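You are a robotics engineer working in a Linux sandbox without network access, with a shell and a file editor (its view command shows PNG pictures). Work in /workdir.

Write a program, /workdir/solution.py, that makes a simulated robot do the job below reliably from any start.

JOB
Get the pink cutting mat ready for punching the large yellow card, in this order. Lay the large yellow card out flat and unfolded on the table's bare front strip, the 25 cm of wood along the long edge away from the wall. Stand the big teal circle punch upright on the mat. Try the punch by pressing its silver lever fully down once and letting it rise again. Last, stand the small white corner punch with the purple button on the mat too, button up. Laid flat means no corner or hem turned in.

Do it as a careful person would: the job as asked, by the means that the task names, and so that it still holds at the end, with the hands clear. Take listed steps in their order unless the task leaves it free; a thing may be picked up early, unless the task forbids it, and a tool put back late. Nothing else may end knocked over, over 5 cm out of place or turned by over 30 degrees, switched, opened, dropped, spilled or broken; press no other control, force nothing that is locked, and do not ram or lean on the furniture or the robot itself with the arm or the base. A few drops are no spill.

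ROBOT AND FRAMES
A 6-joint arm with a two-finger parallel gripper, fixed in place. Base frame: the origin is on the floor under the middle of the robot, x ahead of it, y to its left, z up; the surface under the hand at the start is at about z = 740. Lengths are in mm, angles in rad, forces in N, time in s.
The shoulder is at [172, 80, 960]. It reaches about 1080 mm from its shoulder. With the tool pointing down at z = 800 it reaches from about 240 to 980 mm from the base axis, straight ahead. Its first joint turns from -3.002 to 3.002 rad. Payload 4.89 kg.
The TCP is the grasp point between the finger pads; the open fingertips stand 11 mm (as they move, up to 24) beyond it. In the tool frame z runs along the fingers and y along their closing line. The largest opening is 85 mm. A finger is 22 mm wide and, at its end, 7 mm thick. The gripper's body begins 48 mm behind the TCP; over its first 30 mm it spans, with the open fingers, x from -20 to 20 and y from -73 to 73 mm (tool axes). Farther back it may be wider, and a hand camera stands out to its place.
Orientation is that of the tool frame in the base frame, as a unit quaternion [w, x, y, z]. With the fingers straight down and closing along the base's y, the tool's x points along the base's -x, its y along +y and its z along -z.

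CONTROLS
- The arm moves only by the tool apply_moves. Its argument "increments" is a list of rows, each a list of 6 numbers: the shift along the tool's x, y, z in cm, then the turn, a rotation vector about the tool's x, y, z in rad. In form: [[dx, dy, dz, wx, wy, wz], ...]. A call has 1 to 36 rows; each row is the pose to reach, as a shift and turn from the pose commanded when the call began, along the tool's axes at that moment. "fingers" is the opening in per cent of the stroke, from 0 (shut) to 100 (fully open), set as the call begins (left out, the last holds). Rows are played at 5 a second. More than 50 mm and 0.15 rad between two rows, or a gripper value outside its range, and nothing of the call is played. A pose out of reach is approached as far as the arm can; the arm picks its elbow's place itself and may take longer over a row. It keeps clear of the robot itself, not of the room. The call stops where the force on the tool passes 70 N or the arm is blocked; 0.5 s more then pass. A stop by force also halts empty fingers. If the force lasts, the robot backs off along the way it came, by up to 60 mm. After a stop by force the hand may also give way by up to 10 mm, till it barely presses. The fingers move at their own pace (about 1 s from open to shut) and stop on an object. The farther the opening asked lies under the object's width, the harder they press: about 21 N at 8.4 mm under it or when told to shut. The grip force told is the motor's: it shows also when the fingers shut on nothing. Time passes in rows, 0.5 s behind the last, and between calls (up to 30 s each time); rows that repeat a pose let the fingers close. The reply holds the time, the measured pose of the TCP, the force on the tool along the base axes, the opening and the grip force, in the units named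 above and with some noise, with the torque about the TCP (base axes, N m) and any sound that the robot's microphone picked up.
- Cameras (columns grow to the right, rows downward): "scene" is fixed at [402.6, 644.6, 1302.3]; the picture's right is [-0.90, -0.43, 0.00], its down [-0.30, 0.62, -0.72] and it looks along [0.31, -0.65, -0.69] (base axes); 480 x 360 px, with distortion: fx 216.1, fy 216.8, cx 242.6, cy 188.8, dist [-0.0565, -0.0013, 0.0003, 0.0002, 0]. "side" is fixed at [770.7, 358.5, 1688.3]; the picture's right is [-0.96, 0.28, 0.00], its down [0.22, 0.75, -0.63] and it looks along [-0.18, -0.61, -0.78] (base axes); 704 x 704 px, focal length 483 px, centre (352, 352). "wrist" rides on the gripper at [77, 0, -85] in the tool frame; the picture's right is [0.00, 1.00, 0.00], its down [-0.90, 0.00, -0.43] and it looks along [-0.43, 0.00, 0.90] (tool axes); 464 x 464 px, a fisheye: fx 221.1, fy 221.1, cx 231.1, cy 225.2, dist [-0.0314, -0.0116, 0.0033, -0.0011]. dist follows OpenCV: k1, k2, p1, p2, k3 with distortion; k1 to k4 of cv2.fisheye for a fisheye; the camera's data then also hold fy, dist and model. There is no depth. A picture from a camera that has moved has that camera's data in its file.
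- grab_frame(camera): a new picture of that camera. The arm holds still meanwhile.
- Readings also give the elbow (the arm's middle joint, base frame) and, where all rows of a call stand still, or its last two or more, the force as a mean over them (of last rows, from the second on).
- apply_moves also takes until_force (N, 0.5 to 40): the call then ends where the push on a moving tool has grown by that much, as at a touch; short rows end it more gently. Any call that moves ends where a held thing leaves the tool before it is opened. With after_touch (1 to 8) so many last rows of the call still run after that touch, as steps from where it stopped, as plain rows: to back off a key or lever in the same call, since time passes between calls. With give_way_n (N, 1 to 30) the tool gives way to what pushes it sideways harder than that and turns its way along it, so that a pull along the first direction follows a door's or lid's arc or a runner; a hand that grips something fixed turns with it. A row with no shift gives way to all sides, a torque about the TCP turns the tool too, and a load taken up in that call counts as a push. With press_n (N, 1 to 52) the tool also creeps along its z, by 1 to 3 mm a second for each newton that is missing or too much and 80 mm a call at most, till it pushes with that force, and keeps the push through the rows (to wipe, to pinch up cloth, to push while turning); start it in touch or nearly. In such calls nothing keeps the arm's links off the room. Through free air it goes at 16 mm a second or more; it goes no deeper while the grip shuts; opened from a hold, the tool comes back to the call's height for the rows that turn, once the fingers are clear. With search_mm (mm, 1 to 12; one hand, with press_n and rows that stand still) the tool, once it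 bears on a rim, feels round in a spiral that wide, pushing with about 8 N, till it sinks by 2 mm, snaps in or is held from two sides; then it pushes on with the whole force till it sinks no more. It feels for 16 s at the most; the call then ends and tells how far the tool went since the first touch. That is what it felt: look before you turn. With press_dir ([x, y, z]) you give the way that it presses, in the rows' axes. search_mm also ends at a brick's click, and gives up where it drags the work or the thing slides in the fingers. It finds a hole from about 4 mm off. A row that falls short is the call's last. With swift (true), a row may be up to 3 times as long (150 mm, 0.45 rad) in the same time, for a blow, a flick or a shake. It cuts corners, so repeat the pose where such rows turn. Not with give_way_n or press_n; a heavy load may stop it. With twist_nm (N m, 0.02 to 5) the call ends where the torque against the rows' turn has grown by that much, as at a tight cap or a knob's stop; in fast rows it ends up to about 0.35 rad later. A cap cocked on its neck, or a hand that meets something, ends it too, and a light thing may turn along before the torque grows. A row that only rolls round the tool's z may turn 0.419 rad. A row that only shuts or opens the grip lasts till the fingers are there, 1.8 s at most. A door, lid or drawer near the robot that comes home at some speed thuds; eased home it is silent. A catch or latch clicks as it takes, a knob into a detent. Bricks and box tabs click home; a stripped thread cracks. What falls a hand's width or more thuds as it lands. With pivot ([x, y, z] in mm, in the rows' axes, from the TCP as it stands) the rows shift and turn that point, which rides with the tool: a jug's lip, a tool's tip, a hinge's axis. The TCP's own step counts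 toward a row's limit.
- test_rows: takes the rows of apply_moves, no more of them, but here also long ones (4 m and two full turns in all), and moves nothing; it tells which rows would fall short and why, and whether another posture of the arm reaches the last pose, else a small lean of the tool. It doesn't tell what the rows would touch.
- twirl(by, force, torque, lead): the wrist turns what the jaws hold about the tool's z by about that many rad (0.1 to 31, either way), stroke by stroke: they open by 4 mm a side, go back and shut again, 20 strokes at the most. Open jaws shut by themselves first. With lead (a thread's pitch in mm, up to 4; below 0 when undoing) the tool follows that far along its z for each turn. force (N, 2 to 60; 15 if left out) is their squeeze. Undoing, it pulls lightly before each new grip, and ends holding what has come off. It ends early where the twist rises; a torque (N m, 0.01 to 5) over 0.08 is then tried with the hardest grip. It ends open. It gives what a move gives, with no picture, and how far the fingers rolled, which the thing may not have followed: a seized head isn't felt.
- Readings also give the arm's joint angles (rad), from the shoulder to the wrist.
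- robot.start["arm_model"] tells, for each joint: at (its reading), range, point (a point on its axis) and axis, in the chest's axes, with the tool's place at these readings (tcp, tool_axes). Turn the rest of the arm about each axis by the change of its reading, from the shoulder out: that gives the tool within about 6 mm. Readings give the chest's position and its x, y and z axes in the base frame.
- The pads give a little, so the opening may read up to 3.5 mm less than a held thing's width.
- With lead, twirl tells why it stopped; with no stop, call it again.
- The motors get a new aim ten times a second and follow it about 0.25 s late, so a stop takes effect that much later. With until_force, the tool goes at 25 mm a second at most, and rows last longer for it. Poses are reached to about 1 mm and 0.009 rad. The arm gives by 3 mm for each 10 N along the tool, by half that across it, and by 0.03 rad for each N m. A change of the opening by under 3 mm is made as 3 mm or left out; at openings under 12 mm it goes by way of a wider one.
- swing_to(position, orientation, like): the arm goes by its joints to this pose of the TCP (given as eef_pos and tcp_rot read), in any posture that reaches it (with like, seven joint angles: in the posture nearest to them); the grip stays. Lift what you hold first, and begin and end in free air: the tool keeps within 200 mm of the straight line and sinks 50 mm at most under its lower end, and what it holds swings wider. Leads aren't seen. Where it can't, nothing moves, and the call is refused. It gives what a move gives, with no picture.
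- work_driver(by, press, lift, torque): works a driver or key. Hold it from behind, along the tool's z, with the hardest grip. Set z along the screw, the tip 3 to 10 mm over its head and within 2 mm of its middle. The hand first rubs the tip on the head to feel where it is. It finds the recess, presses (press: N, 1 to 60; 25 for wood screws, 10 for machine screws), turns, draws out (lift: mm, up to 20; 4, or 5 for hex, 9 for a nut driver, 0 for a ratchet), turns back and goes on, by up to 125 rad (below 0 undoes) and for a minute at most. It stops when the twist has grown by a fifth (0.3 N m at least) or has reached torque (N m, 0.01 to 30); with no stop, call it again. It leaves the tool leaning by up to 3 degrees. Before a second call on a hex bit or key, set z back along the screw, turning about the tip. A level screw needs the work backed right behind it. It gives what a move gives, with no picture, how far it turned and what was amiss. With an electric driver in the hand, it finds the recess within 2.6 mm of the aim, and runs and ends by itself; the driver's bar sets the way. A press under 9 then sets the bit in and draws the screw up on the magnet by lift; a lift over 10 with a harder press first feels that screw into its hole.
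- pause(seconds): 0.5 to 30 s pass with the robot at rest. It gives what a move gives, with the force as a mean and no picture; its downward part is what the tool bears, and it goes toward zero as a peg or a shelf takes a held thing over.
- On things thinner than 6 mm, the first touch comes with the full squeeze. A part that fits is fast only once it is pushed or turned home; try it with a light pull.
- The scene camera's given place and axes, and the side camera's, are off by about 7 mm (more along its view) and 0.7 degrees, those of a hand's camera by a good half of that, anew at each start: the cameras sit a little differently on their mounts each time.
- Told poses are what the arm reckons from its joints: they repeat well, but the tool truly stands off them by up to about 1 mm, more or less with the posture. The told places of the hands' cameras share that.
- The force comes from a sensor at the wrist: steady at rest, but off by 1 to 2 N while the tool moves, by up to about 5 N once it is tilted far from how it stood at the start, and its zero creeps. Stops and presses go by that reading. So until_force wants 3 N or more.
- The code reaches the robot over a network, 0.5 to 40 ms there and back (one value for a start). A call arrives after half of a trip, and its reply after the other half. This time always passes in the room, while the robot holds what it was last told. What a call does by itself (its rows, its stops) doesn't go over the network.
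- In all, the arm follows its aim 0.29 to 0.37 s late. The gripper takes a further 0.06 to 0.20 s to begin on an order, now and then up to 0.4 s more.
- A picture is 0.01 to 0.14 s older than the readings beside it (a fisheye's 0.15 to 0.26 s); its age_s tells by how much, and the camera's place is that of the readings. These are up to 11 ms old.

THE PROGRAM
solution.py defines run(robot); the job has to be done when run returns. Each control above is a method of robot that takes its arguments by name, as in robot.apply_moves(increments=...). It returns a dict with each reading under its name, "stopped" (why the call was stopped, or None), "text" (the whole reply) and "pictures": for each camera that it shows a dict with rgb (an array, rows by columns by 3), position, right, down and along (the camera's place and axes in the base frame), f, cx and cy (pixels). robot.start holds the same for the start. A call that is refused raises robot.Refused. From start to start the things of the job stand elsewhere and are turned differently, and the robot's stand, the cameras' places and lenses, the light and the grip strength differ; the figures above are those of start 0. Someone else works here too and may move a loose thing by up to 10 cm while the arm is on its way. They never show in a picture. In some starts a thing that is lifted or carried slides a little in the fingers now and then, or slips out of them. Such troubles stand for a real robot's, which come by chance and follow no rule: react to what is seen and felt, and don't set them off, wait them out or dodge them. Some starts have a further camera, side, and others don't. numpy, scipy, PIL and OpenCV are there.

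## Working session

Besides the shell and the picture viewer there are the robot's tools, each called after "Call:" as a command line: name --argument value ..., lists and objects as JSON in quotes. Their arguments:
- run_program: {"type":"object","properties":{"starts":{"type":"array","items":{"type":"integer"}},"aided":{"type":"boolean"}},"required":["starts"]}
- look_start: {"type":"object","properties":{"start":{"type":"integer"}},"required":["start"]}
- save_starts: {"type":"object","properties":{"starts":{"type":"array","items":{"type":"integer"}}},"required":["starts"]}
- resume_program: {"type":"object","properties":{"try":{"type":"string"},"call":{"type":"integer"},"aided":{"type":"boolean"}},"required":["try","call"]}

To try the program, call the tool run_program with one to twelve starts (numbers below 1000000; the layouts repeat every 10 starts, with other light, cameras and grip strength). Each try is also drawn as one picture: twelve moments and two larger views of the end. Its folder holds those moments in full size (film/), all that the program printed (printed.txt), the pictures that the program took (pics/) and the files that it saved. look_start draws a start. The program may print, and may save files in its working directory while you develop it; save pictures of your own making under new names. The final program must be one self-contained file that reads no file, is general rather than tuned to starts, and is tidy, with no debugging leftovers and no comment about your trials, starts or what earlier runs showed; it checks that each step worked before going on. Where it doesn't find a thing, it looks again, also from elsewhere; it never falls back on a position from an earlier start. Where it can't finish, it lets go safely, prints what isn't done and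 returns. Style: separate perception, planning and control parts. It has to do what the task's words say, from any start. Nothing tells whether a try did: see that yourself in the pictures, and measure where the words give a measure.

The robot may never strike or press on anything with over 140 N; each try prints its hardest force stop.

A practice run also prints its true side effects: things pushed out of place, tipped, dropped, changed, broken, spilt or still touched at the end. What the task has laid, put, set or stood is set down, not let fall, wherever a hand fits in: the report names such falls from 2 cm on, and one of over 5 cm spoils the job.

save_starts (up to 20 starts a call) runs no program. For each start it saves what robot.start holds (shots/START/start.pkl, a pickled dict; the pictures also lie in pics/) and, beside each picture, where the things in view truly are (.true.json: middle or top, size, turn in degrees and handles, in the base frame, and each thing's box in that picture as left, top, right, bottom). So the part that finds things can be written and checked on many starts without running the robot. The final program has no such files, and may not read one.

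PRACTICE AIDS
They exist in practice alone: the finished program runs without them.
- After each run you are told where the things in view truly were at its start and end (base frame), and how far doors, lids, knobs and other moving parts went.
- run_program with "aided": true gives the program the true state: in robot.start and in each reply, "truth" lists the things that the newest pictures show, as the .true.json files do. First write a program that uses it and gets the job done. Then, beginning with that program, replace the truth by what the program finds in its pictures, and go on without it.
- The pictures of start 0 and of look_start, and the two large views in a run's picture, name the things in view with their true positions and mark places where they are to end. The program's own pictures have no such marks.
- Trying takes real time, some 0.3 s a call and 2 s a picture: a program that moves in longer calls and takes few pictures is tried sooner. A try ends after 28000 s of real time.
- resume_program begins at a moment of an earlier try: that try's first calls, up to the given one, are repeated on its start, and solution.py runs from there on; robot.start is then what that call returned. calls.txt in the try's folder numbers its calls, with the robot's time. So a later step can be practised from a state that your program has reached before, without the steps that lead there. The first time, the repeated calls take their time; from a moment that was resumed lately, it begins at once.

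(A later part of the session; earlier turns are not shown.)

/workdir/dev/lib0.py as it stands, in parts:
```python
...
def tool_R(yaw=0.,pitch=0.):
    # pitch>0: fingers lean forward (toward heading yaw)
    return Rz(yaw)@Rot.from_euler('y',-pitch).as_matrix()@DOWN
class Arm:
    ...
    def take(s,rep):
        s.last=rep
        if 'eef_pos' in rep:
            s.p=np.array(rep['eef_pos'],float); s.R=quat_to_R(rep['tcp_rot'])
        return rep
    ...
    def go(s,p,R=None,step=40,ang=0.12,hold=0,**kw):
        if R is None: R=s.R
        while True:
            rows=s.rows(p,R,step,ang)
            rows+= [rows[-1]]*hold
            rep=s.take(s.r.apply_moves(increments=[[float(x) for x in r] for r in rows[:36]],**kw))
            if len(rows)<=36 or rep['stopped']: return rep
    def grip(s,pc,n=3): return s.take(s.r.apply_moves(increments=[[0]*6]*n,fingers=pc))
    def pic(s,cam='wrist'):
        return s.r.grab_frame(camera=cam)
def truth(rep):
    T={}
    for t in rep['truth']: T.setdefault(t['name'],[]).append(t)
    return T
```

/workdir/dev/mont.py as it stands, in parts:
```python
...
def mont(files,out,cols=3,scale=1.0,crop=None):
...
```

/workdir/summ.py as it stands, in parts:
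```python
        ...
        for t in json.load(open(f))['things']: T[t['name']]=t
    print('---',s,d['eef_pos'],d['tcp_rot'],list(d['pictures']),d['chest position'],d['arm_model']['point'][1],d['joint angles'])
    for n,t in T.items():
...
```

View /workdir/m.png

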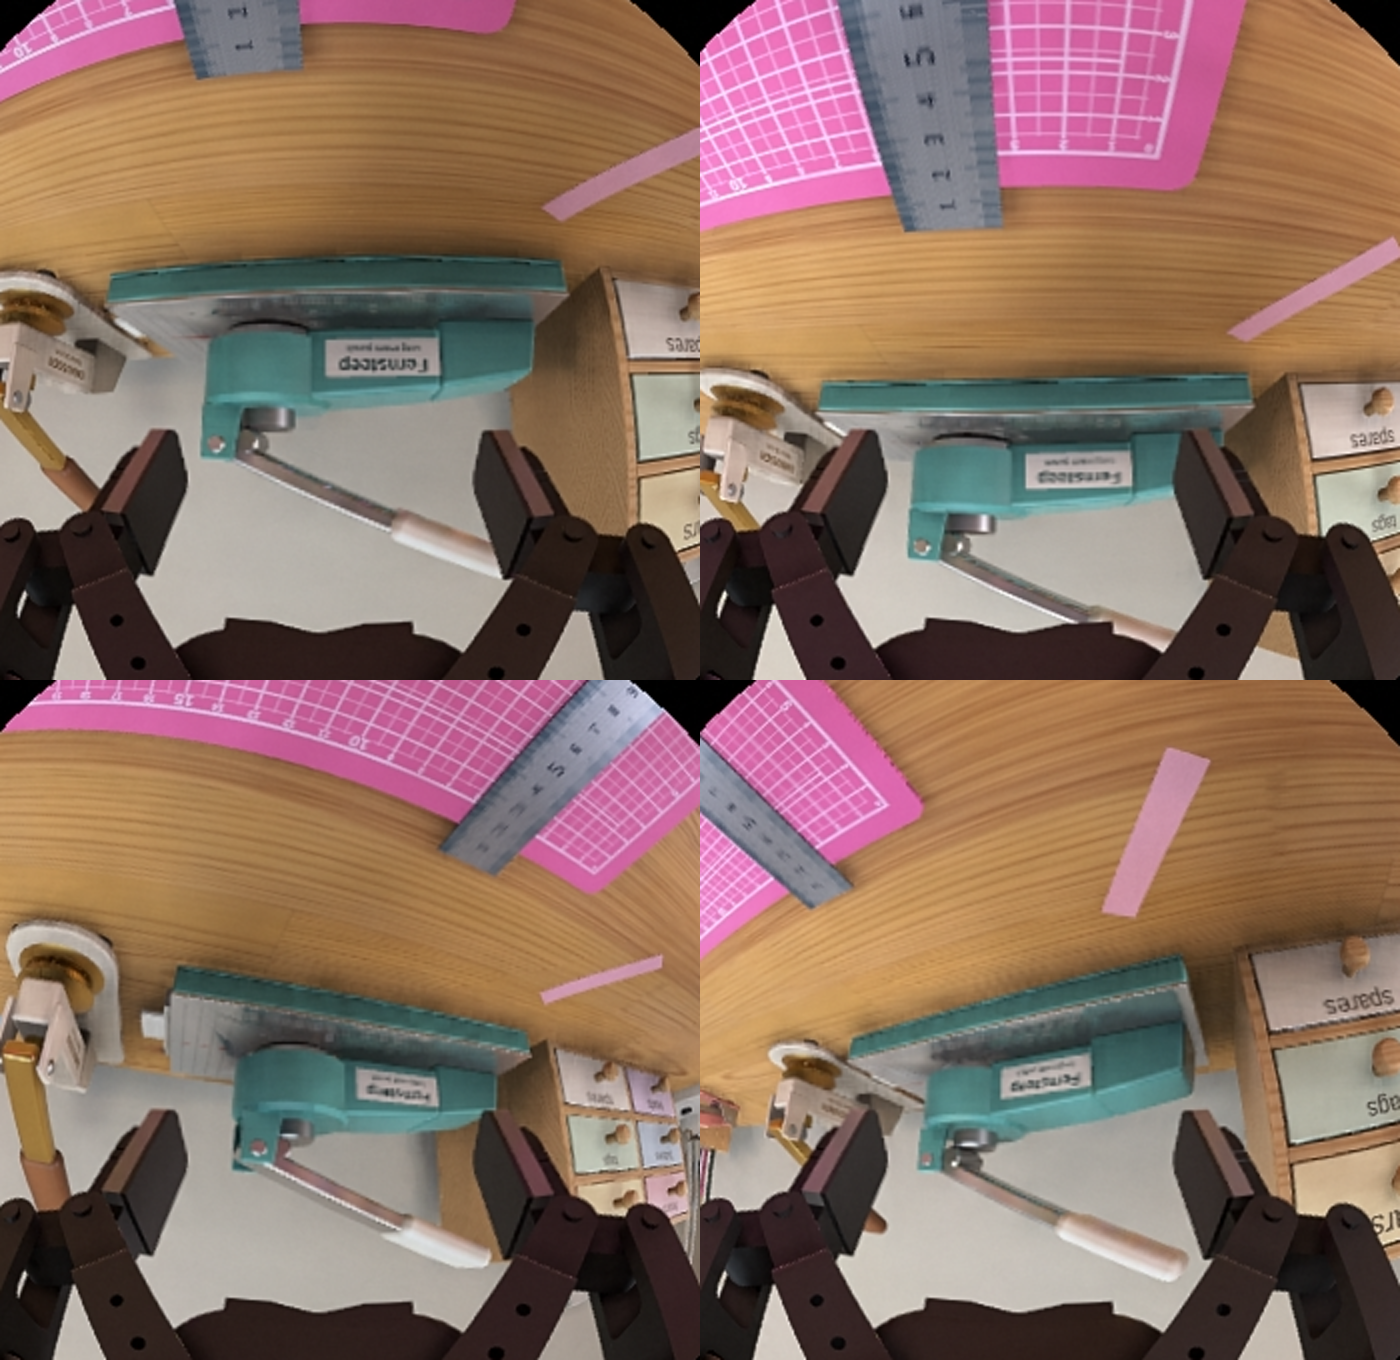

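View /workdir/m2.png

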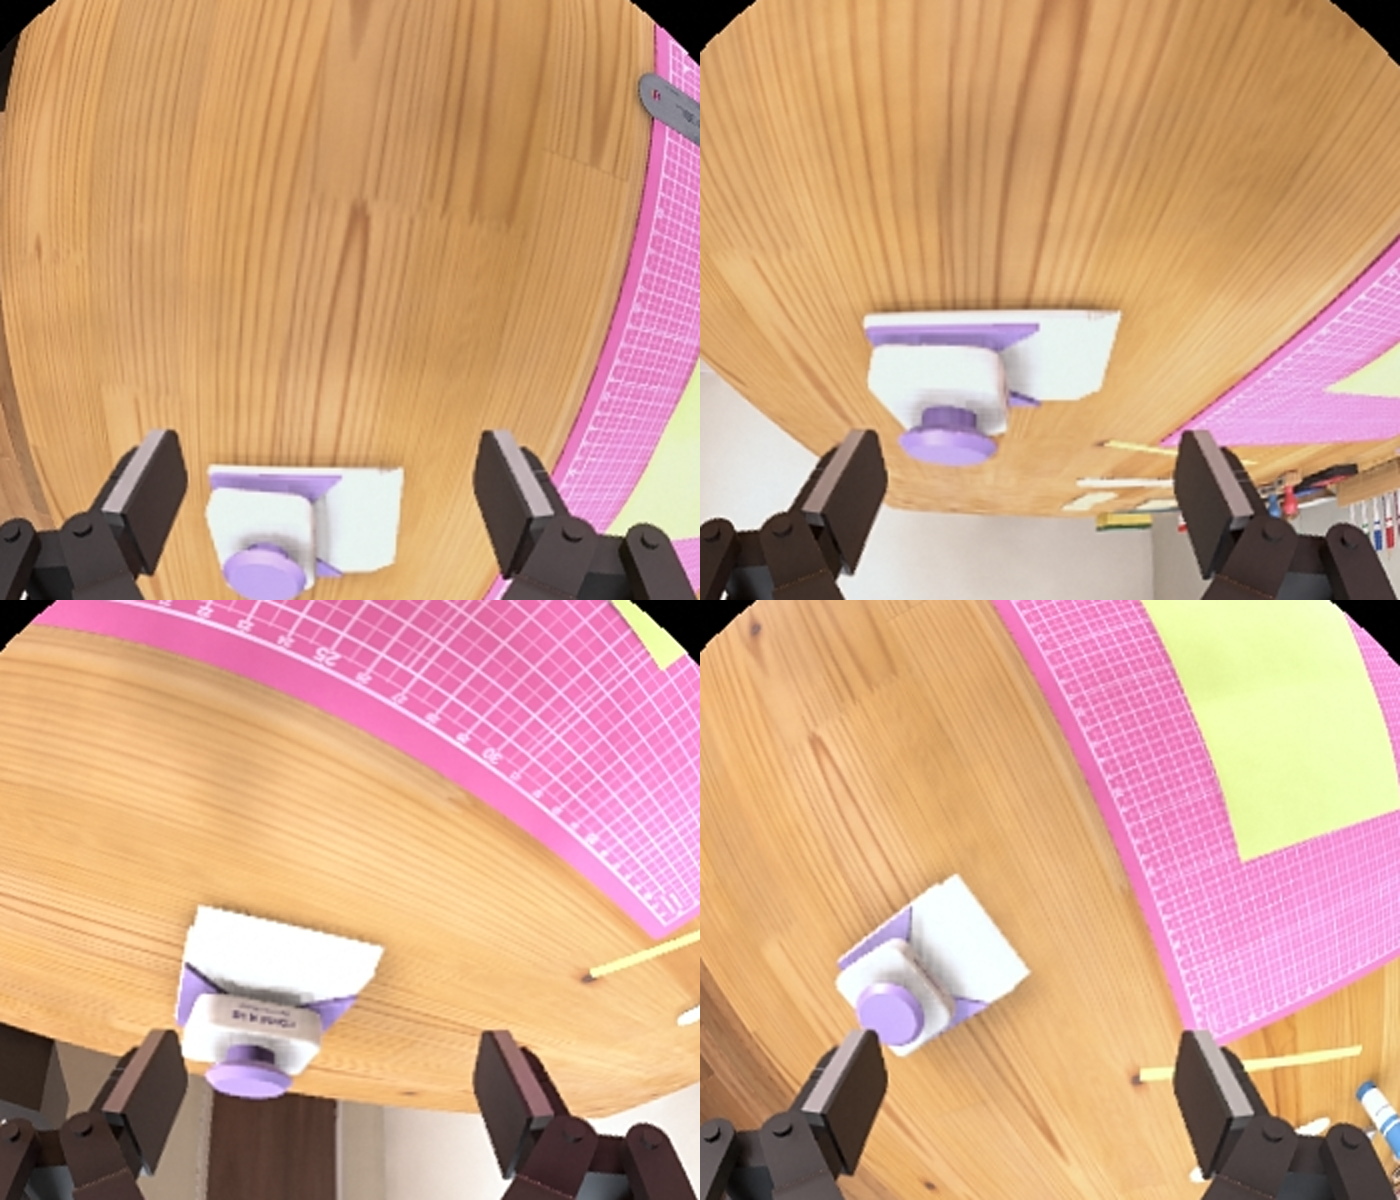

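View /workdir/m3.png

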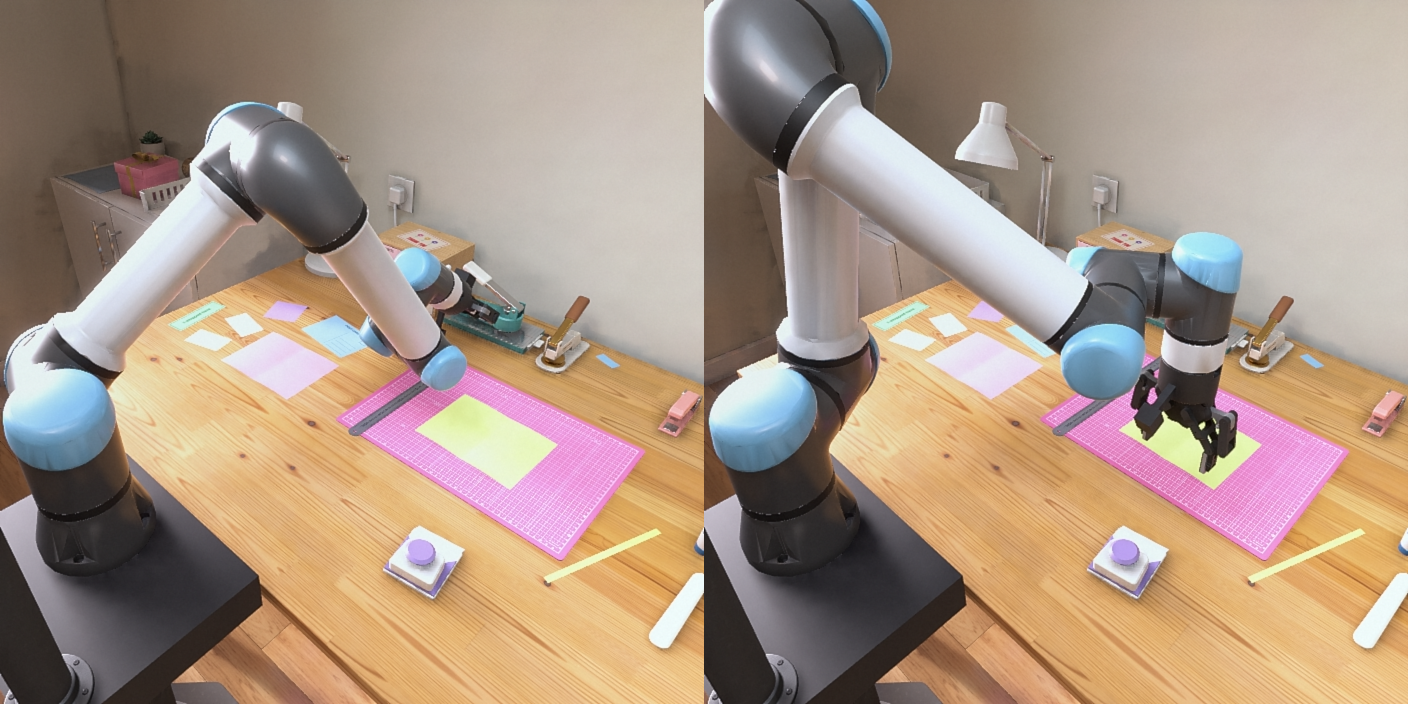

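```bash
cd /workdir; cat > dev/cam.py <<'E'
import numpy as np, cv2, json
def load(png):
    c=json.load(open(png[:-4]+'.json'))
    for k in('position','right','down','along','dist'):
        if k in c: c[k]=np.array(c[k],float)
    c['rgb']=cv2.imread(png)[:,:,::-1].copy(); return c
def project(c,P):
    P=np.asarray(P,float); d=P-c['position']
    x,y,z=d@c['right'],d@c['down'],d@c['along']
    fy=c.get('fy',c['f'])
    if c.get('model')=='fisheye':
        r=np.hypot(x,y)+1e-9; t=np.arctan2(r,z); k=c['dist']
        td=t*(1+k[0]*t**2+k[1]*t**4+k[2]*t**6+k[3]*t**8)
        a,b=x/r*td,y/r*td
    else:
        a,b=x/z,y/z
        if 'dist' in c:
            k=c['dist']; r2=a*a+b*b; s=1+k[0]*r2+k[1]*r2**2+k[4]*r2**3
            a,b=a*s+2*k[2]*a*b+k[3]*(r2+2*a*a),b*s+k[2]*(r2+2*b*b)+2*k[3]*a*b
    return np.stack([c['f']*a+c['cx'],fy*b+c['cy']],-1)
def rect(c,o,ax,ay,xr,yr,s=4,grid=10):
    xs=np.arange(xr[0],xr[1],1/s); ys=np.arange(yr[1],yr[0],-1/s)
    X,Y=np.meshgrid(xs,ys); P=np.array(o)+X[...,None]*np.array(ax)+Y[...,None]*np.array(ay)
    uv=project(c,P).astype(np.float32)
    im=cv2.remap(c['rgb'][:,:,::-1].copy(),uv[...,0],uv[...,1],cv2.INTER_CUBIC)
    if grid:
        ov=im.copy()
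        for x in range(-1500,1500,grid):
            if xr[0]<=x<xr[1]:
                px=int((x-xr[0])*s); cv2.line(ov,(px,0),(px,im.shape[0]),(0,0,255) if x%50==0 else (0,0,0),1)
                if x%(2*grid)==0: cv2.putText(im,str(x),(px+2,12),0,0.4,(255,0,0),1);cv2.putText(ov,str(x),(px+2,12),0,0.4,(255,0,0),1)
            if yr[0]<=x<yr[1]:
                py=int((yr[1]-x)*s); cv2.line(ov,(0,py),(im.shape[1],py),(0,0,255) if x%50==0 else (0,0,0),1)
                if x%(2*grid)==0: cv2.putText(im,str(x),(2,py-2),0,0.4,(255,0,0),1);cv2.putText(ov,str(x),(2,py-2),0,0.4,(255,0,0),1)
        im=cv2.addWeighted(im,0.65,ov,0.35,0)
    return im
E
python3 - <<'E'
import sys;sys.path.insert(0,'dev')
from cam import *; from mont import mont
a=np.radians(92);u=np.array([np.cos(a),np.sin(a),0]);v=np.array([-u[1],u[0],0]);z=np.array([0,0,1.]);o=np.array([965,-65,740.])
c=load('runs/003_start3/pics/004_wrist.png');c2=load('runs/003_start3/pics/012_wrist.png');c3=load('runs/003_start3/pics/015_wrist.png')
ims=[rect(c,o+v*50,u,z,(-130,130),(-10,160),2.6),rect(c,o+v*22,u,z,(-130,130),(-10,160),2.6),rect(c2,o+v*0,u,z,(-130,130),(-10,160),2.6),rect(c2,o+v*22,u,z,(-130,130),(-10,160),2.6),
rect(c3,o+z*19,u,v,(-130,130),(-85,85),2.6),rect(c3,o+z*57,u,v,(-130,130),(-85,85),2.6)]
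mont(ims,'m.png',2)
E
```

```text
(no output)
```

View /workdir/m.png

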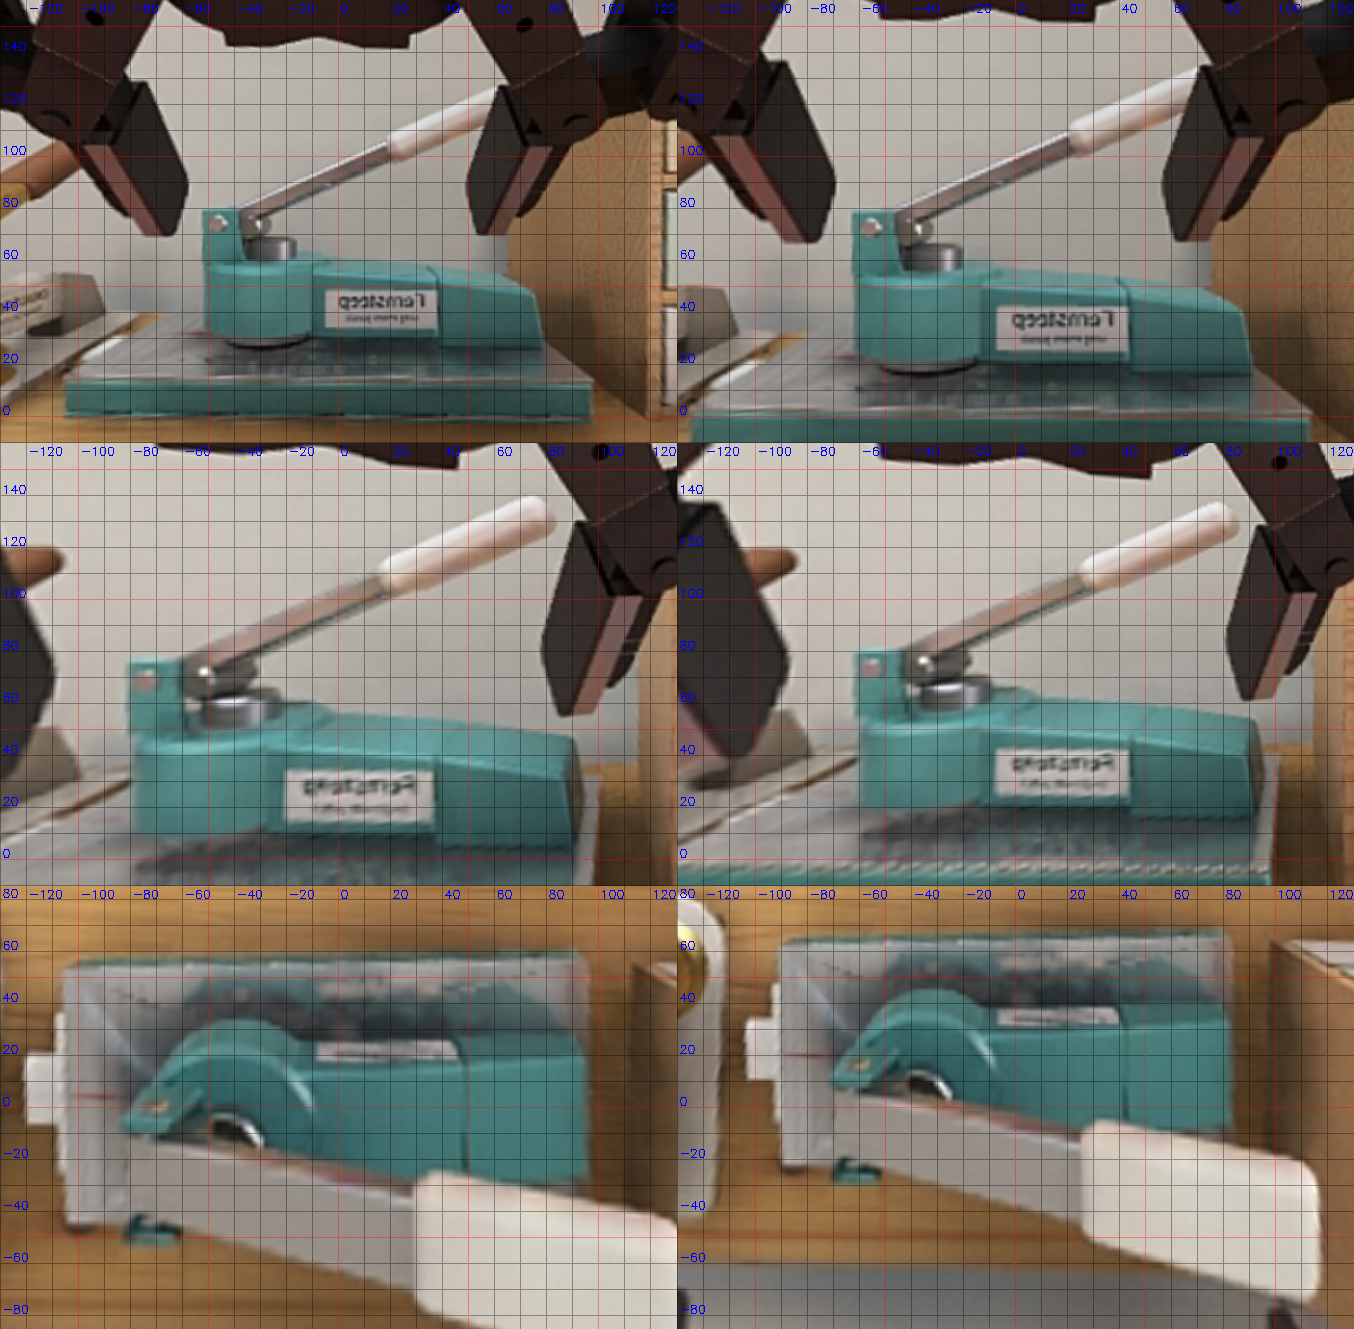

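```bash
cd /workdir; cat > dev/s1.py <<'E'
def show(tag,rep):
    print(tag,rep['stopped'],rep['clock'],rep['eef_pos'],rep['force'],rep['torque'],rep['finger_gap'],rep['finger_force'],[ (k,rep[k]) for k in rep if k not in ('stopped','text','clock','eef_pos','tcp_rot','force','torque','finger_gap','finger_force','joint angles','elbow',"joints allow a turn about the tool's z of",'chest position','chest axes','truth','pictures')])
def tr(a,name,cam='side'):
    T=truth(a.pic(cam))
    for t in T.get(name,[]): print('   ',{k:v for k,v in t.items() if k not in('box','corners','size','shut_open','moves')})
def run(robot):
    a=Arm(robot)
    T=truth(robot.start)
    c=np.array([643,-254,742.])
    R=tool_R(-0.04)
    show('above',a.go(c+[0,0,60],R))
    show('near',a.go(c+[0,0,18],R,step=15))
    show('pause',a.take(robot.pause(seconds=0.5)))
    show('press',a.go(a.p,R,hold=12,press_n=5))
    a.pic(); tr(a,'perforated card')
    show('turn',a.go(a.p+[-20,55,0],tool_R(-0.04+1.57),step=10,ang=0.08,press_n=5))
    a.pic(); tr(a,'perforated card')
    show('drag',a.go([330,-190,a.p[2]],step=12,press_n=5))
    a.pic(); tr(a,'perforated card')
    show('drag',a.go([310,-120,a.p[2]],tool_R(0),step=12,ang=0.08,press_n=5))
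    a.pic(); tr(a,'perforated card')
    show('up',a.go(a.p+[0,0,150]))
    tr(a,'perforated card'); tr(a,'cutting mat'); a.pic()
    P=np.array([965,-65,740.]); an=np.radians(92); u=np.array([np.cos(an),np.sin(an),0]); z=np.array([0,0,1.])
    show('over',a.go([700,-100,1000],tool_R(0.7)))
    R=tool_R(an-np.pi,0)
    g=P+u*5+z*108
    show('over',a.go([800,-100,1000],tool_R(-0.7)))
    show('over',a.go(g+z*70,R,fingers=65))
    show('down',a.go(g,R,step=15))
    a.pic();a.pic('side')
    show('pause',a.take(robot.pause(seconds=0.5)))
    show('grip',a.grip(0,6))
    show('lift',a.go(g+z*30,step=6,hold=4))
    a.pic();tr(a,'circle punch');tr(a,'circle punch lever')
    show('pause',a.take(robot.pause(seconds=3)))
    tr(a,'circle punch')
    show('carry',a.go([650,-200,a.p[2]],step=15,hold=4))
    a.pic();tr(a,'circle punch');tr(a,'circle punch lever')
    for k in range(12):
        show('down',a.go(a.p-z*3,hold=3))
        if a.last['force'][2]>-1: break
    show('open',a.grip(65,4))
    show('up',a.go(a.p+z*80))
    tr(a,'circle punch');tr(a,'circle punch lever')
E
cat dev/lib0.py dev/s1.py > solution.py
```

```text
(no output)
```

Call:
run_program --starts '[3]' --aided true

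```text
start 3: the program ran to its end; ended at 75 s after 52 calls; force stops 0; side effects: embosser was pushed out of place; picture: runs/004_start3/film.png
truly, at the start (base frame, mm): perforated card middle [643.0, -254.0, 744.0], its own corners [[572.0, -151.0, 742.0], [564.0, -351.0, 742.0], [714.0, -357.0, 742.0], [722.0, -157.0, 742.0]], 100% lying open; table front strip top [310.0, -250.0, 740.0], turned -90.0 degrees; circle punch middle [965.0, -65.0, 781.0], turned 2.0 degrees; pink cutting mat top [650.0, -250.0, 742.0], turned -90.0 degrees; circle punch lever middle [964.0, -41.0, 850.0], turned to -0.0 degrees (shut 0.0, open 24.0); corner rounder middle [363.0, -334.0, 755.0], turned 98.0 degrees; perforated card middle [545.0, 185.0, 742.0], its own corners [[467.0, 282.0, 740.0], [474.0, 82.0, 740.0], [623.0, 88.0, 740.0], [617.0, 287.0, 740.0]], 100% lying open; postcard middle [705.0, 170.0, 740.0], its own corners [[667.0, 251.0, 740.0], [644.0, 105.0, 742.0], [743.0, 89.0, 740.0], [766.0, 235.0, 740.0]], 100% lying open; steel ruler middle [651.0, -79.0, 742.0], turned 179.0 degrees
truly, at the end (base frame, mm): perforated card middle [308.0, -122.0, 742.0], its own corners [[232.0, -23.0, 740.0], [234.0, -223.0, 740.0], [384.0, -221.0, 740.0], [382.0, -21.0, 740.0]], 100% lying open; table front strip top [310.0, -250.0, 740.0], turned -90.0 degrees; circle punch middle [650.0, -206.0, 783.0], turned 2.0 degrees; pink cutting mat top [649.0, -231.0, 742.0], turned -90.0 degrees; circle punch lever middle [649.0, -182.0, 852.0], turned to -0.0 degrees (shut 0.0, open 24.0); corner rounder middle [363.0, -334.0, 755.0], turned 98.0 degrees; circle punch ram middle [651.0, -238.0, 779.0], slid to -0.0 (shut 0.0, open 4.0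); punch drawer middle [652.0, -264.0, 750.0], slid to 0.0 (shut 0.0, open 92.0); cutting mat middle [649.0, -231.0, 741.0], turned -90.0 degrees; steel ruler middle [650.0, -59.0, 742.0], turned 179.0 degrees; embosser lever middle [898.0, -253.0, 835.0], turned to -0.0 degrees (shut 0.0, open 28.0); embosser upper die middle [857.0, -270.0, 767.0], slid to -0.0 (shut 0.0, open 4.0); seal embosser middle [895.0, -254.0, 774.0], turned -67.0 degrees; paper scrap middle [845.0, 35.0, 741.0], its own corners [[810.0, 49.0, 740.0], [873.0, 9.0, 742.0], [880.0, 21.0, 742.0], [817.0, 61.0, 740.0]], 100% lying open; corner rounder button middle [343.0, -337.0, 779.0], slid to -0.0 (shut 0.0, open 8.0); paper strip middle [550.0, -514.0, 740.0], its own corners [[452.0, -478.0, 740.0], [645.0, -560.0, 740.0], [649.0, -551.0, 740.0], [455.0, -469.0, 740.0]], 100% lying open
truly, parts that move: circle punch lever turns from 0 (shut) to 24 (open) degrees: -0 at the start, -0 to -0 on the way, -0 at the end; embosser upper die slides from 0 (shut) to 4 (open) mm: -0 at the start, -0 to -0 on the way, -0 at the end; corner rounder button slides from 0 (shut) to 8 (open) mm: -0 at the start, -0 to -0 on the way, -0 at the end; embosser lever turns from 0 (shut) to 28 (open) degrees: -0 at the start, -0 to -0 on the way, -0 at the end; punch drawer slides from 0 (shut) to 92 (open) mm: 0 at the start, 0 to 0.2 on the way, 0 at the end; circle punch ram slides from 0 (shut) to 4 (open) mm: -0 at the start, -0 to -0 on the way, -0 at the end; stars drawer slides from 0 (shut) to 100 (open) mm: 0 at the start, 0 to 0 on the way, 0 at the end; tags drawer slides from 0 (shut) to 100 (open) mm: 0 at the start, 0 to 0 on the way, 0 at the end
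.3, -13.3] [0.05, -0.01, -0.03] 25.5 31.4 [('mean force', [0.09, 0.19, -13.33])]
    {'name': 'circle punch', 'centre': [965.0, -77.0, 811.0], 'yaw': 2.0, 'tilt': 13, 'foot_top_z': [747.0, 876.0]}
carry None 53.1 [650.0, -200.9, 878.6] [0.2, 0.4, -13.1] [0.06, 0.04, -0.02] 25.5 31.8 [('mean force', [-0.17, 0.14, -13.24])]
    {'name': 'circle punch', 'centre': [651.0, -216.0, 812.0], 'yaw': 2.0, 'tilt': 12, 'foot_top_z': [749.0, 874.0]}
    {'name': 'circle punch lever', 'centre': [649.0, -179.0, 873.0], 'handles': [[648.0, -143.0, 881.0]], 'axis': [-1.0, -0.03, 0.0], 'pivot': [652.0, -260.0, 856.0], 'now': -0.0}
down None 54.8 [650.3, -200.7, 876.3] [0.1, 0.3, -12.8] [0.03, 0.03, -0.01] 25.5 31.9 [('mean force', [0.05, 0.29, -12.74])]
down None 56.3 [650.3, -200.7, 873.3] [0.1, 0.4, -12.9] [0.02, 0.01, -0.01] 25.5 31.5 [('mean force', [0.02, 0.24, -12.84])]
down None 57.8 [649.8, -199.8, 870.0] [0.3, 0.3, -12.5] [0.07, 0.05, -0.01] 25.5 31.9 [('mean force', [0.19, 0.2, -12.53])]
down None 59.4 [649.9, -201.3, 868.7] [1.4, -2.0, -8.0] [0.06, 0.12, 0.03] 25.5 32.6 [('mean force', [1.1, -1.92, -8.39])]
down None 60.9 [649.7, -200.6, 865.2] [-0.8, -2.3, -8.3] [0.08, -0.14, -0.08] 25.5 31.7 [('mean force', [-0.08, -2.55, -7.45])]
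down None 62.4 [649.8, -200.9, 862.1] [-0.8, -2.2, -8.2] [0.14, 0.04, 0.0] 25.5 32.0 [('mean force', [0.05, -2.14, -8.19])]
down None 63.9 [649.5, -200.3, 859.0] [0.6, -0.6, -10.7] [0.01, 0.04, -0.02] 25.5 31.8 [('mean force', [-0.13, -1.35, -8.92])]
down None 65.4 [649.4, -200.9, 856.2] [0.3, -2.5, -8.1] [0.09, 0.12, 0.04] 25.5 32.0 [('mean force', [-0.15, -2.17, -7.95])]
down None 67.0 [649.4, -201.2, 853.4] [-0.8, -1.9, -8.1] [0.12, -0.1, -0.02] 25.5 31.6 [('mean force', [0.13, -1.96, -8.11])]
down None 68.5 [650.0, -200.4, 850.8] [0.5, -1.3, -7.5] [0.03, -0.04, -0.04] 25.5 31.9 [('mean force', [0.78, -1.96, -8.12])]
down None 70.0 [650.0, -200.3, 850.8] [-0.9, 0.6, 0.6] [-0.03, -0.01, -0.06] 25.5 31.7 [('mean force', [-0.72, 0.18, -0.82])]
open None 74.1 [649.9, -200.1, 851.1] [0.2, -0.1, 0.3] [0.0, 0.02, -0.02] 55.7 0.1 [('mean force', [0.1, 0.04, -0.54])]
up None 75.2 [650.0, -200.3, 925.8] [0.2, 0.0, 0.1] [0.03, 0.01, -0.04] 55.7 0.0 []
    {'name': 'circle punch', 'centre': [650.0, -206.0, 783.0], 'yaw': 2.0, 'tilt': 0, 'foot_top_z': [742.0, 825.0]}
    {'name': 'circle punch lever', 'centre': [649.0, -182.0, 852.0], 'handles': [[648.0, -149.0, 867.0]], 'axis': [-1.0, -0.03, 0.0], 'pivot': [652.0, -258.0, 818.0], 'now': -0.0}
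```

```bash
cd /workdir; cat $(ls -d runs/* | tail -1)/printed.txt | cut -c1-260
```

```text
above None 3.4 [642.3, -253.7, 801.9] [-0.1, 0.8, 0.1] [-0.1, 0.0, -0.02] 85.3 0.0 []
near None 4.7 [642.7, -254.0, 760.1] [0.4, 0.1, 0.6] [0.0, 0.05, 0.01] 85.3 0.0 []
pause None 5.7 [642.7, -254.0, 760.1] [0.1, -0.1, 0.9] [0.02, 0.0, 0.01] 85.3 0.1 [('mean force', [0.25, 0.17, 0.56])]
press None 9.0 [643.3, -254.1, 753.8] [-0.5, 1.0, 4.9] [-0.12, 0.06, -0.02] 85.3 0.5 [('mean force', [-0.3, 0.68, 3.76])]
    {'name': 'perforated card', 'centre': [643.0, -254.0, 743.0], 'top_z': 744.0, 'own_corners': [[572.0, -151.0, 742.0], [564.0, -351.0, 742.0], [714.0, -357.0, 742.0], [722.0, -158.0, 742.0]], 'lies_open': 1.0}
turn None 13.8 [623.2, -199.5, 753.8] [1.2, -0.2, 5.0] [0.06, 0.14, -0.05] 85.5 0.0 []
    {'name': 'perforated card', 'centre': [624.0, -199.0, 743.0], 'top_z': 744.0, 'own_corners': [[520.0, -269.0, 742.0], [720.0, -280.0, 742.0], [728.0, -130.0, 742.0], [528.0, -119.0, 742.0]], 'lies_open': 1.0}
drag None 19.6 [331.0, -191.1, 751.7] [2.3, 0.4, 6.0] [0.0, 0.1, -0.01] 85.5 0.6 []
    {'name': 'perforated card', 'centre': [333.0, -191.0, 741.0], 'top_z': 742.0, 'own_corners': [[229.0, -261.0, 740.0], [429.0, -271.0, 740.0], [436.0, -121.0, 740.0], [237.0, -111.0, 740.0]], 'lies_open': 1.0}
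    {'name': 'perforated card', 'centre': [545.0, 185.0, 742.0], 'top_z': 742.0, 'own_corners': [[467.0, 282.0, 740.0], [474.0, 82.0, 740.0], [623.0, 88.0, 740.0], [617.0, 287.0, 740.0]], 'lies_open': 1.0}
drag None 24.4 [308.7, -121.0, 751.7] [0.2, -1.6, 6.9] [0.08, 0.0, 0.07] 85.5 0.3 [('out of reach, approached as far as the arm can', "row 20 (row 20: the arm would meet the robot's body; short by 1.0 mm and 0.017 rad)")]
    {'name': 'perforated card', 'centre': [308.0, -122.0, 741.0], 'top_z': 742.0, 'own_corners': [[232.0, -23.0, 740.0], [235.0, -223.0, 740.0], [385.0, -221.0, 740.0], [382.0, -22.0, 740.0]], 'lies_open': 1.0}
    {'name': 'perforated card', 'centre': [545.0, 185.0, 742.0], 'top_z': 742.0, 'own_corners': [[467.0, 282.0, 740.0], [474.0, 82.0, 740.0], [623.0, 88.0, 740.0], [617.0, 287.0, 740.0]], 'lies_open': 1.0}
up None 26.0 [309.0, -120.7, 900.0] [0.0, 0.4, 0.2] [-0.07, 0.01, 0.0] 85.3 0.0 []
    {'name': 'perforated card', 'centre': [308.0, -122.0, 742.0], 'top_z': 743.0, 'own_corners': [[232.0, -23.0, 740.0], [234.0, -223.0, 740.0], [384.0, -221.0, 740.0], [382.0, -21.0, 740.0]], 'lies_open': 1.0}
    {'name': 'perforated card', 'centre': [545.0, 185.0, 742.0], 'top_z': 742.0, 'own_corners': [[467.0, 282.0, 740.0], [474.0, 82.0, 740.0], [623.0, 88.0, 740.0], [617.0, 287.0, 740.0]], 'lies_open': 1.0}
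    {'name': 'cutting mat', 'centre': [650.0, -250.0, 741.0], 'yaw': -90.0, 'tilt': 0, 'foot_top_z': [740.0, 742.0]}
over None 29.0 [700.5, -100.6, 999.7] [0.3, 0.2, 0.4] [-0.04, 0.03, -0.01] 85.3 0.1 []
over None 32.1 [799.5, -100.0, 1000.3] [-0.4, 0.4, 0.1] [-0.06, -0.06, -0.01] 85.3 0.0 []
over None 34.4 [960.8, -60.6, 919.8] [0.1, -0.2, -0.1] [0.03, 0.01, -0.01] 55.1 0.1 [('out of reach, approached as far as the arm can', 'row 7 (row 7: joint 3 at its end (1 is at the shoulder); short by 5.0 mm and 0.017 rad)')]
down None 36.1 [964.7, -59.8, 847.5] [0.4, 0.2, 0.4] [-0.01, 0.04, -0.01] 55.1 0.0 []
pause None 37.2 [964.8, -59.8, 847.6] [0.1, -0.2, 0.5] [0.04, -0.01, -0.01] 55.1 0.1 [('mean force', [0.17, 0.22, 0.45])]
grip None 39.7 [964.6, -59.8, 847.7] [-4.2, 0.8, 1.4] [0.17, -0.16, 0.17] 25.5 32.1 [('mean force', [-2.08, 0.29, 0.63])]
lift None 43.4 [965.0, -60.2, 878.1] [0.2, 0.5, -13.3] [0.01, 0.01, -0.02] 25.5 32.3 [('mean force', [0.02, 0.22, -13.3])]
    {'name': 'circle punch', 'centre': [965.0, -77.0, 811.0], 'yaw': 2.0, 'tilt': 13, 'foot_top_z': [747.0, 876.0]}
    {'name': 'circle punch lever', 'centre': [964.0, -38.0, 873.0], 'handles': [[963.0, -2.0, 879.0]], 'axis': [-1.0, -0.04, 0.01], 'pivot': [967.0, -120.0, 857.0], 'now': -0.0}
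pause None 47.0 [965.0, -60.2, 878.0] [0.1, 0.3, -13.3] [0.05, -0.01, -0.03] 25.5 31.4 [('mean force', [0.09, 0.19, -13.33])]
    {'name': 'circle punch', 'centre': [965.0, -77.0, 811.0], 'yaw': 2.0, 'tilt': 13, 'foot_top_z': [747.0, 876.0]}
carry None 53.1 [650.0, -200.9, 878.6] [0.2, 0.4, -13.1] [0.06, 0.04, -0.02] 25.5 31.8 [('mean force', [-0.17, 0.14, -13.24])]
    {'name': 'circle punch', 'centre': [651.0, -216.0, 812.0], 'yaw': 2.0, 'tilt': 12, 'foot_top_z': [749.0, 874.0]}
    {'name': 'circle punch lever', 'centre': [649.0, -179.0, 873.0], 'handles': [[648.0, -143.0, 881.0]], 'axis': [-1.0, -0.03, 0.0], 'pivot': [652.0, -260.0, 856.0], 'now': -0.0}
down None 54.8 [650.3, -200.7, 876.3] [0.1, 0.3, -12.8] [0.03, 0.03, -0.01] 25.5 31.9 [('mean force', [0.05, 0.29, -12.74])]
down None 56.3 [650.3, -200.7, 873.3] [0.1, 0.4, -12.9] [0.02, 0.01, -0.01] 25.5 31.5 [('mean force', [0.02, 0.24, -12.84])]
down None 57.8 [649.8, -199.8, 870.0] [0.3, 0.3, -12.5] [0.07, 0.05, -0.01] 25.5 31.9 [('mean force', [0.19, 0.2, -12.53])]
down None 59.4 [649.9, -201.3, 868.7] [1.4, -2.0, -8.0] [0.06, 0.12, 0.03] 25.5 32.6 [('mean force', [1.1, -1.92, -8.39])]
down None 60.9 [649.7, -200.6, 865.2] [-0.8, -2.3, -8.3] [0.08, -0.14, -0.08] 25.5 31.7 [('mean force', [-0.08, -2.55, -7.45])]
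down None 62.4 [649.8, -200.9, 862.1] [-0.8, -2.2, -8.2] [0.14, 0.04, 0.0] 25.5 32.0 [('mean force', [0.05, -2.14, -8.19])]
down None 63.9 [649.5, -200.3, 859.0] [0.6, -0.6, -10.7] [0.01, 0.04, -0.02] 25.5 31.8 [('mean force', [-0.13, -1.35, -8.92])]
down None 65.4 [649.4, -200.9, 856.2] [0.3, -2.5, -8.1] [0.09, 0.12, 0.04] 25.5 32.0 [('mean force', [-0.15, -2.17, -7.95])]
down None 67.0 [649.4, -201.2, 853.4] [-0.8, -1.9, -8.1] [0.12, -0.1, -0.02] 25.5 31.6 [('mean force', [0.13, -1.96, -8.11])]
down None 68.5 [650.0, -200.4, 850.8] [0.5, -1.3, -7.5] [0.03, -0.04, -0.04] 25.5 31.9 [('mean force', [0.78, -1.96, -8.12])]
down None 70.0 [650.0, -200.3, 850.8] [-0.9, 0.6, 0.6] [-0.03, -0.01, -0.06] 25.5 31.7 [('mean force', [-0.72, 0.18, -0.82])]
open None 74.1 [649.9, -200.1, 851.1] [0.2, -0.1, 0.3] [0.0, 0.02, -0.02] 55.7 0.1 [('mean force', [0.1, 0.04, -0.54])]
up None 75.2 [650.0, -200.3, 925.8] [0.2, 0.0, 0.1] [0.03, 0.01, -0.04] 55.7 0.0 []
    {'name': 'circle punch', 'centre': [650.0, -206.0, 783.0], 'yaw': 2.0, 'tilt': 0, 'foot_top_z': [742.0, 825.0]}
    {'name': 'circle punch lever', 'centre': [649.0, -182.0, 852.0], 'handles': [[648.0, -149.0, 867.0]], 'axis': [-1.0, -0.03, 0.0], 'pivot': [652.0, -258.0, 818.0], 'now': -0.0}
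```

View /workdir/runs/004_start3/film.png

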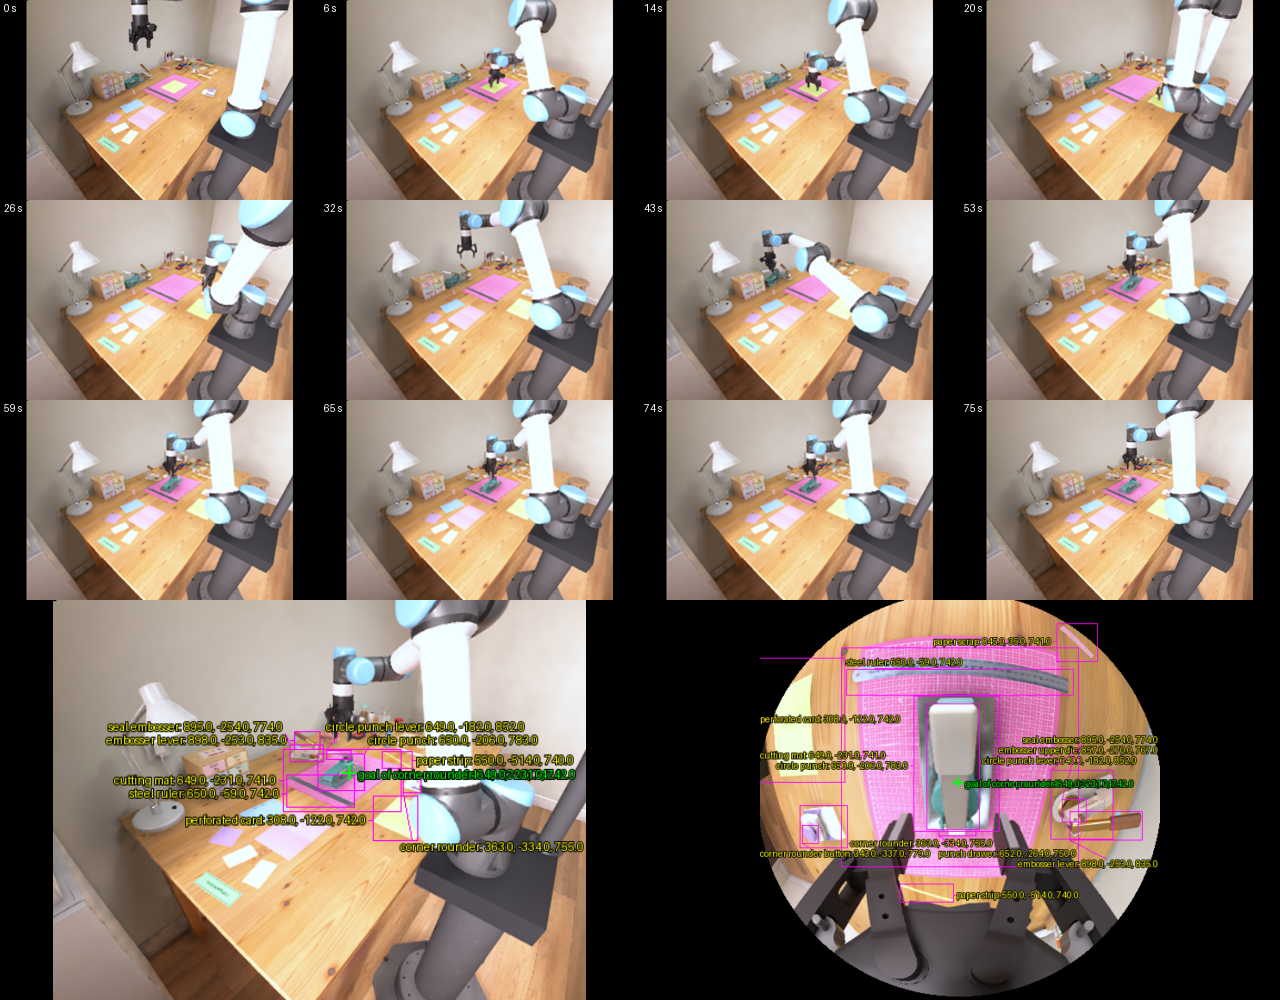

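```bash
cd /workdir; python3 - <<'E'
import pickle,numpy as np
for s in range(20):
    d=pickle.load(open(f'shots/{s}/start.pkl','rb')); w=d['pictures']['wrist']
    print(s,w['rgb'].shape,w['f'],w['cx'],w['cy'],w.get('model'),w['dist'][:2],(w['position']-d['eef_pos']).round(0),w['along'].round(2))
E
cat > dev/s1.py <<'E'
def show(tag,rep):
    print(tag,rep['stopped'],rep['clock'],rep['eef_pos'],rep.get('mean force',rep['force']),rep['torque'],rep['finger_gap'],rep['finger_force'],[ (k,rep[k]) for k in rep if k not in ('mean force','stopped','text','clock','eef_pos','tcp_rot','force','torque','finger_gap','finger_force','joint angles','elbow',"joints allow a turn about the tool's z of",'chest position','chest axes','truth','pictures')])
def tr(a,names,cam='wrist'):
    T=truth(a.pic(cam))
    for name in names:
      for t in T.get(name,[]): print('   ',{k:v for k,v in t.items() if k not in('box','corners','size','shut_open','moves','axis')})
    return T
def run(robot):
    a=Arm(robot)
    P=np.array([1052,-71,740.]); an=0; u=np.array([np.cos(an),np.sin(an),0]); z=np.array([0,0,1.])
    show('over',a.go([700,-100,1000],tool_R(0)))
    R=tool_R(0,0.45)
    g=P+u*20+z*112
    show('over',a.go(g-R[:,2]*70,R,fingers=65))
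    show('down',a.go(g,R,step=15))
    a.pic('side')
    show('grip',a.grip(0,6))
    show('lift',a.go(g+z*22,step=6,hold=4))
    N=['circle punch','circle punch lever']
    tr(a,N,'side')
    show('carry',a.go([770,-71,a.p[2]],step=15,hold=4))
    show('carry',a.go([770,-190,a.p[2]],step=15,hold=4))
    tr(a,N,'side')
    show('down',a.go(a.p-z*30,step=2,until_force=8))
    show('pause',a.take(robot.pause(seconds=0.5)))
    show('open',a.grip(65,4))
    show('up',a.go(a.p-a.R[:,2]*90))
    T=tr(a,N+['cutting mat'])
    pv=np.array(T['circle punch lever'][0]['pivot']); h=np.array(T['circle punch lever'][0]['handles'][0]); u=(h-pv)*[1,1,0]; u/=np.linalg.norm(u)
    def arc(deg):
        t=np.radians(deg); return pv+u*122*np.cos(t)+z*(122*np.sin(t)+8+24)
    R=tool_R(0)
    show('over',a.go(arc(24)+z*50,R,fingers=0,hold=4))
    show('over',a.go(arc(24)+z*10,R,hold=2))
    cmd=a.p.copy()
    for deg in list(np.arange(26,-20,-2.)):
        p=arc(deg) if deg>0 else arc(0)+z*deg*2
        d=R.T@(p-cmd)/10; cmd=p
        rep=a.take(robot.apply_moves(increments=[list(map(float,d))+[0,0,0]]*3))
        show('%d %.1f'%(deg,p[2]),rep)
        if rep['mean force'][2]>50 or rep['stopped']: break
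    tr(a,N+['cutting mat']);a.pic('side')
    show('up',a.go(arc(24)+z*60,R,step=8))
    tr(a,N+['cutting mat'])
    C=np.array([375,-537,740.]); an=np.radians(-161+90); u=np.array([np.cos(an),np.sin(an),0])
    R=tool_R(an+np.pi/2)
    g=C+u*20+z*32
    show('over',a.go(g+z*150,R,fingers=100,hold=3));a.pic()
    show('down',a.go(g,R,step=15,hold=2));a.pic()
    show('grip',a.grip(0,6));a.pic()
    show('lift',a.go(g+z*20,step=6,hold=4))
    tr(a,['corner rounder','corner rounder button'])
    show('carry',a.go([420,-350,a.p[2]],step=20))
    show('carry',a.go([750,-350,a.p[2]],step=20,hold=3))
    show('down',a.go(a.p-z*25,step=2,until_force=3))
    show('pause',a.take(robot.pause(seconds=0.5)))
    show('open',a.grip(100,4))
    show('up',a.go(a.p+z*150))
    tr(a,['corner rounder','corner rounder button'])
E
cat dev/lib0.py dev/s1.py > solution.py
```

```text
0 (464, 464, 3) 221.1 231.1 225.2 fisheye [-0.0314 -0.0116] [-77.   1.  86.] [ 0.43  0.   -0.9 ]
1 (464, 464, 3) 221.1 231.1 225.2 fisheye [-0.0314 -0.0116] [-77.   0.  86.] [ 0.43 -0.   -0.9 ]
2 (464, 464, 3) 221.1 231.1 225.2 fisheye [-0.0314 -0.0116] [-77.  -0.  86.] [ 0.43  0.   -0.9 ]
3 (464, 464, 3) 221.1 231.1 225.2 fisheye [-0.0314 -0.0116] [-78.   0.  86.] [ 0.43 -0.   -0.9 ]
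4 (464, 464, 3) 221.1 231.1 225.2 fisheye [-0.0314 -0.0116] [-76.   0.  86.] [ 0.43  0.   -0.9 ]
5 (464, 464, 3) 221.1 231.1 225.2 fisheye [-0.0314 -0.0116] [-76.   0.  86.] [ 0.43 -0.   -0.9 ]
6 (464, 464, 3) 221.1 231.1 225.2 fisheye [-0.0314 -0.0116] [-76.   0.  86.] [ 0.43 -0.   -0.9 ]
7 (464, 464, 3) 221.1 231.1 225.2 fisheye [-0.0314 -0.0116] [-77.   0.  86.] [ 0.43  0.   -0.9 ]
8 (464, 464, 3) 221.1 231.1 225.2 fisheye [-0.0314 -0.0116] [-77.  -0.  86.] [ 0.43 -0.   -0.9 ]
9 (464, 464, 3) 221.1 231.1 225.2 fisheye [-0.0314 -0.0116] [-76.  -0.  85.] [ 0.43 -0.   -0.9 ]
10 (464, 464, 3) 221.1 231.1 225.2 fisheye [-0.0314 -0.0116] [-77.  -0.  86.] [ 0.43  0.   -0.9 ]
11 (464, 464, 3) 221.1 231.1 225.2 fisheye [-0.0314 -0.0116] [-77.  -0.  85.] [ 0.43 -0.   -0.9 ]
12 (464, 464, 3) 221.1 231.1 225.2 fisheye [-0.0314 -0.0116] [-77.  -0.  86.] [ 0.43 -0.   -0.9 ]
13 (464, 464, 3) 221.1 231.1 225.2 fisheye [-0.0314 -0.0116] [-77.   0.  86.] [ 0.43 -0.   -0.9 ]
14 (464, 464, 3) 221.1 231.1 225.2 fisheye [-0.0314 -0.0116] [-76.   0.  86.] [ 0.43  0.   -0.9 ]
15 (464, 464, 3) 221.1 231.1 225.2 fisheye [-0.0314 -0.0116] [-77.  -0.  86.] [ 0.43 -0.   -0.9 ]
16 (464, 464, 3) 221.1 231.1 225.2 fisheye [-0.0314 -0.0116] [-77.   0.  86.] [ 0.43 -0.   -0.9 ]
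17 (464, 464, 3) 221.1 231.1 225.2 fisheye [-0.0314 -0.0116] [-76.  -0.  86.] [ 0.43 -0.   -0.9 ]
18 (464, 464, 3) 221.1 231.1 225.2 fisheye [-0.0314 -0.0116] [-77.  -1.  86.] [ 0.43  0.   -0.9 ]
19 (464, 464, 3) 221.1 231.1 225.2 fisheye [-0.0314 -0.0116] [-76.   0.  86.] [ 0.43 -0.   -0.9 ]
```

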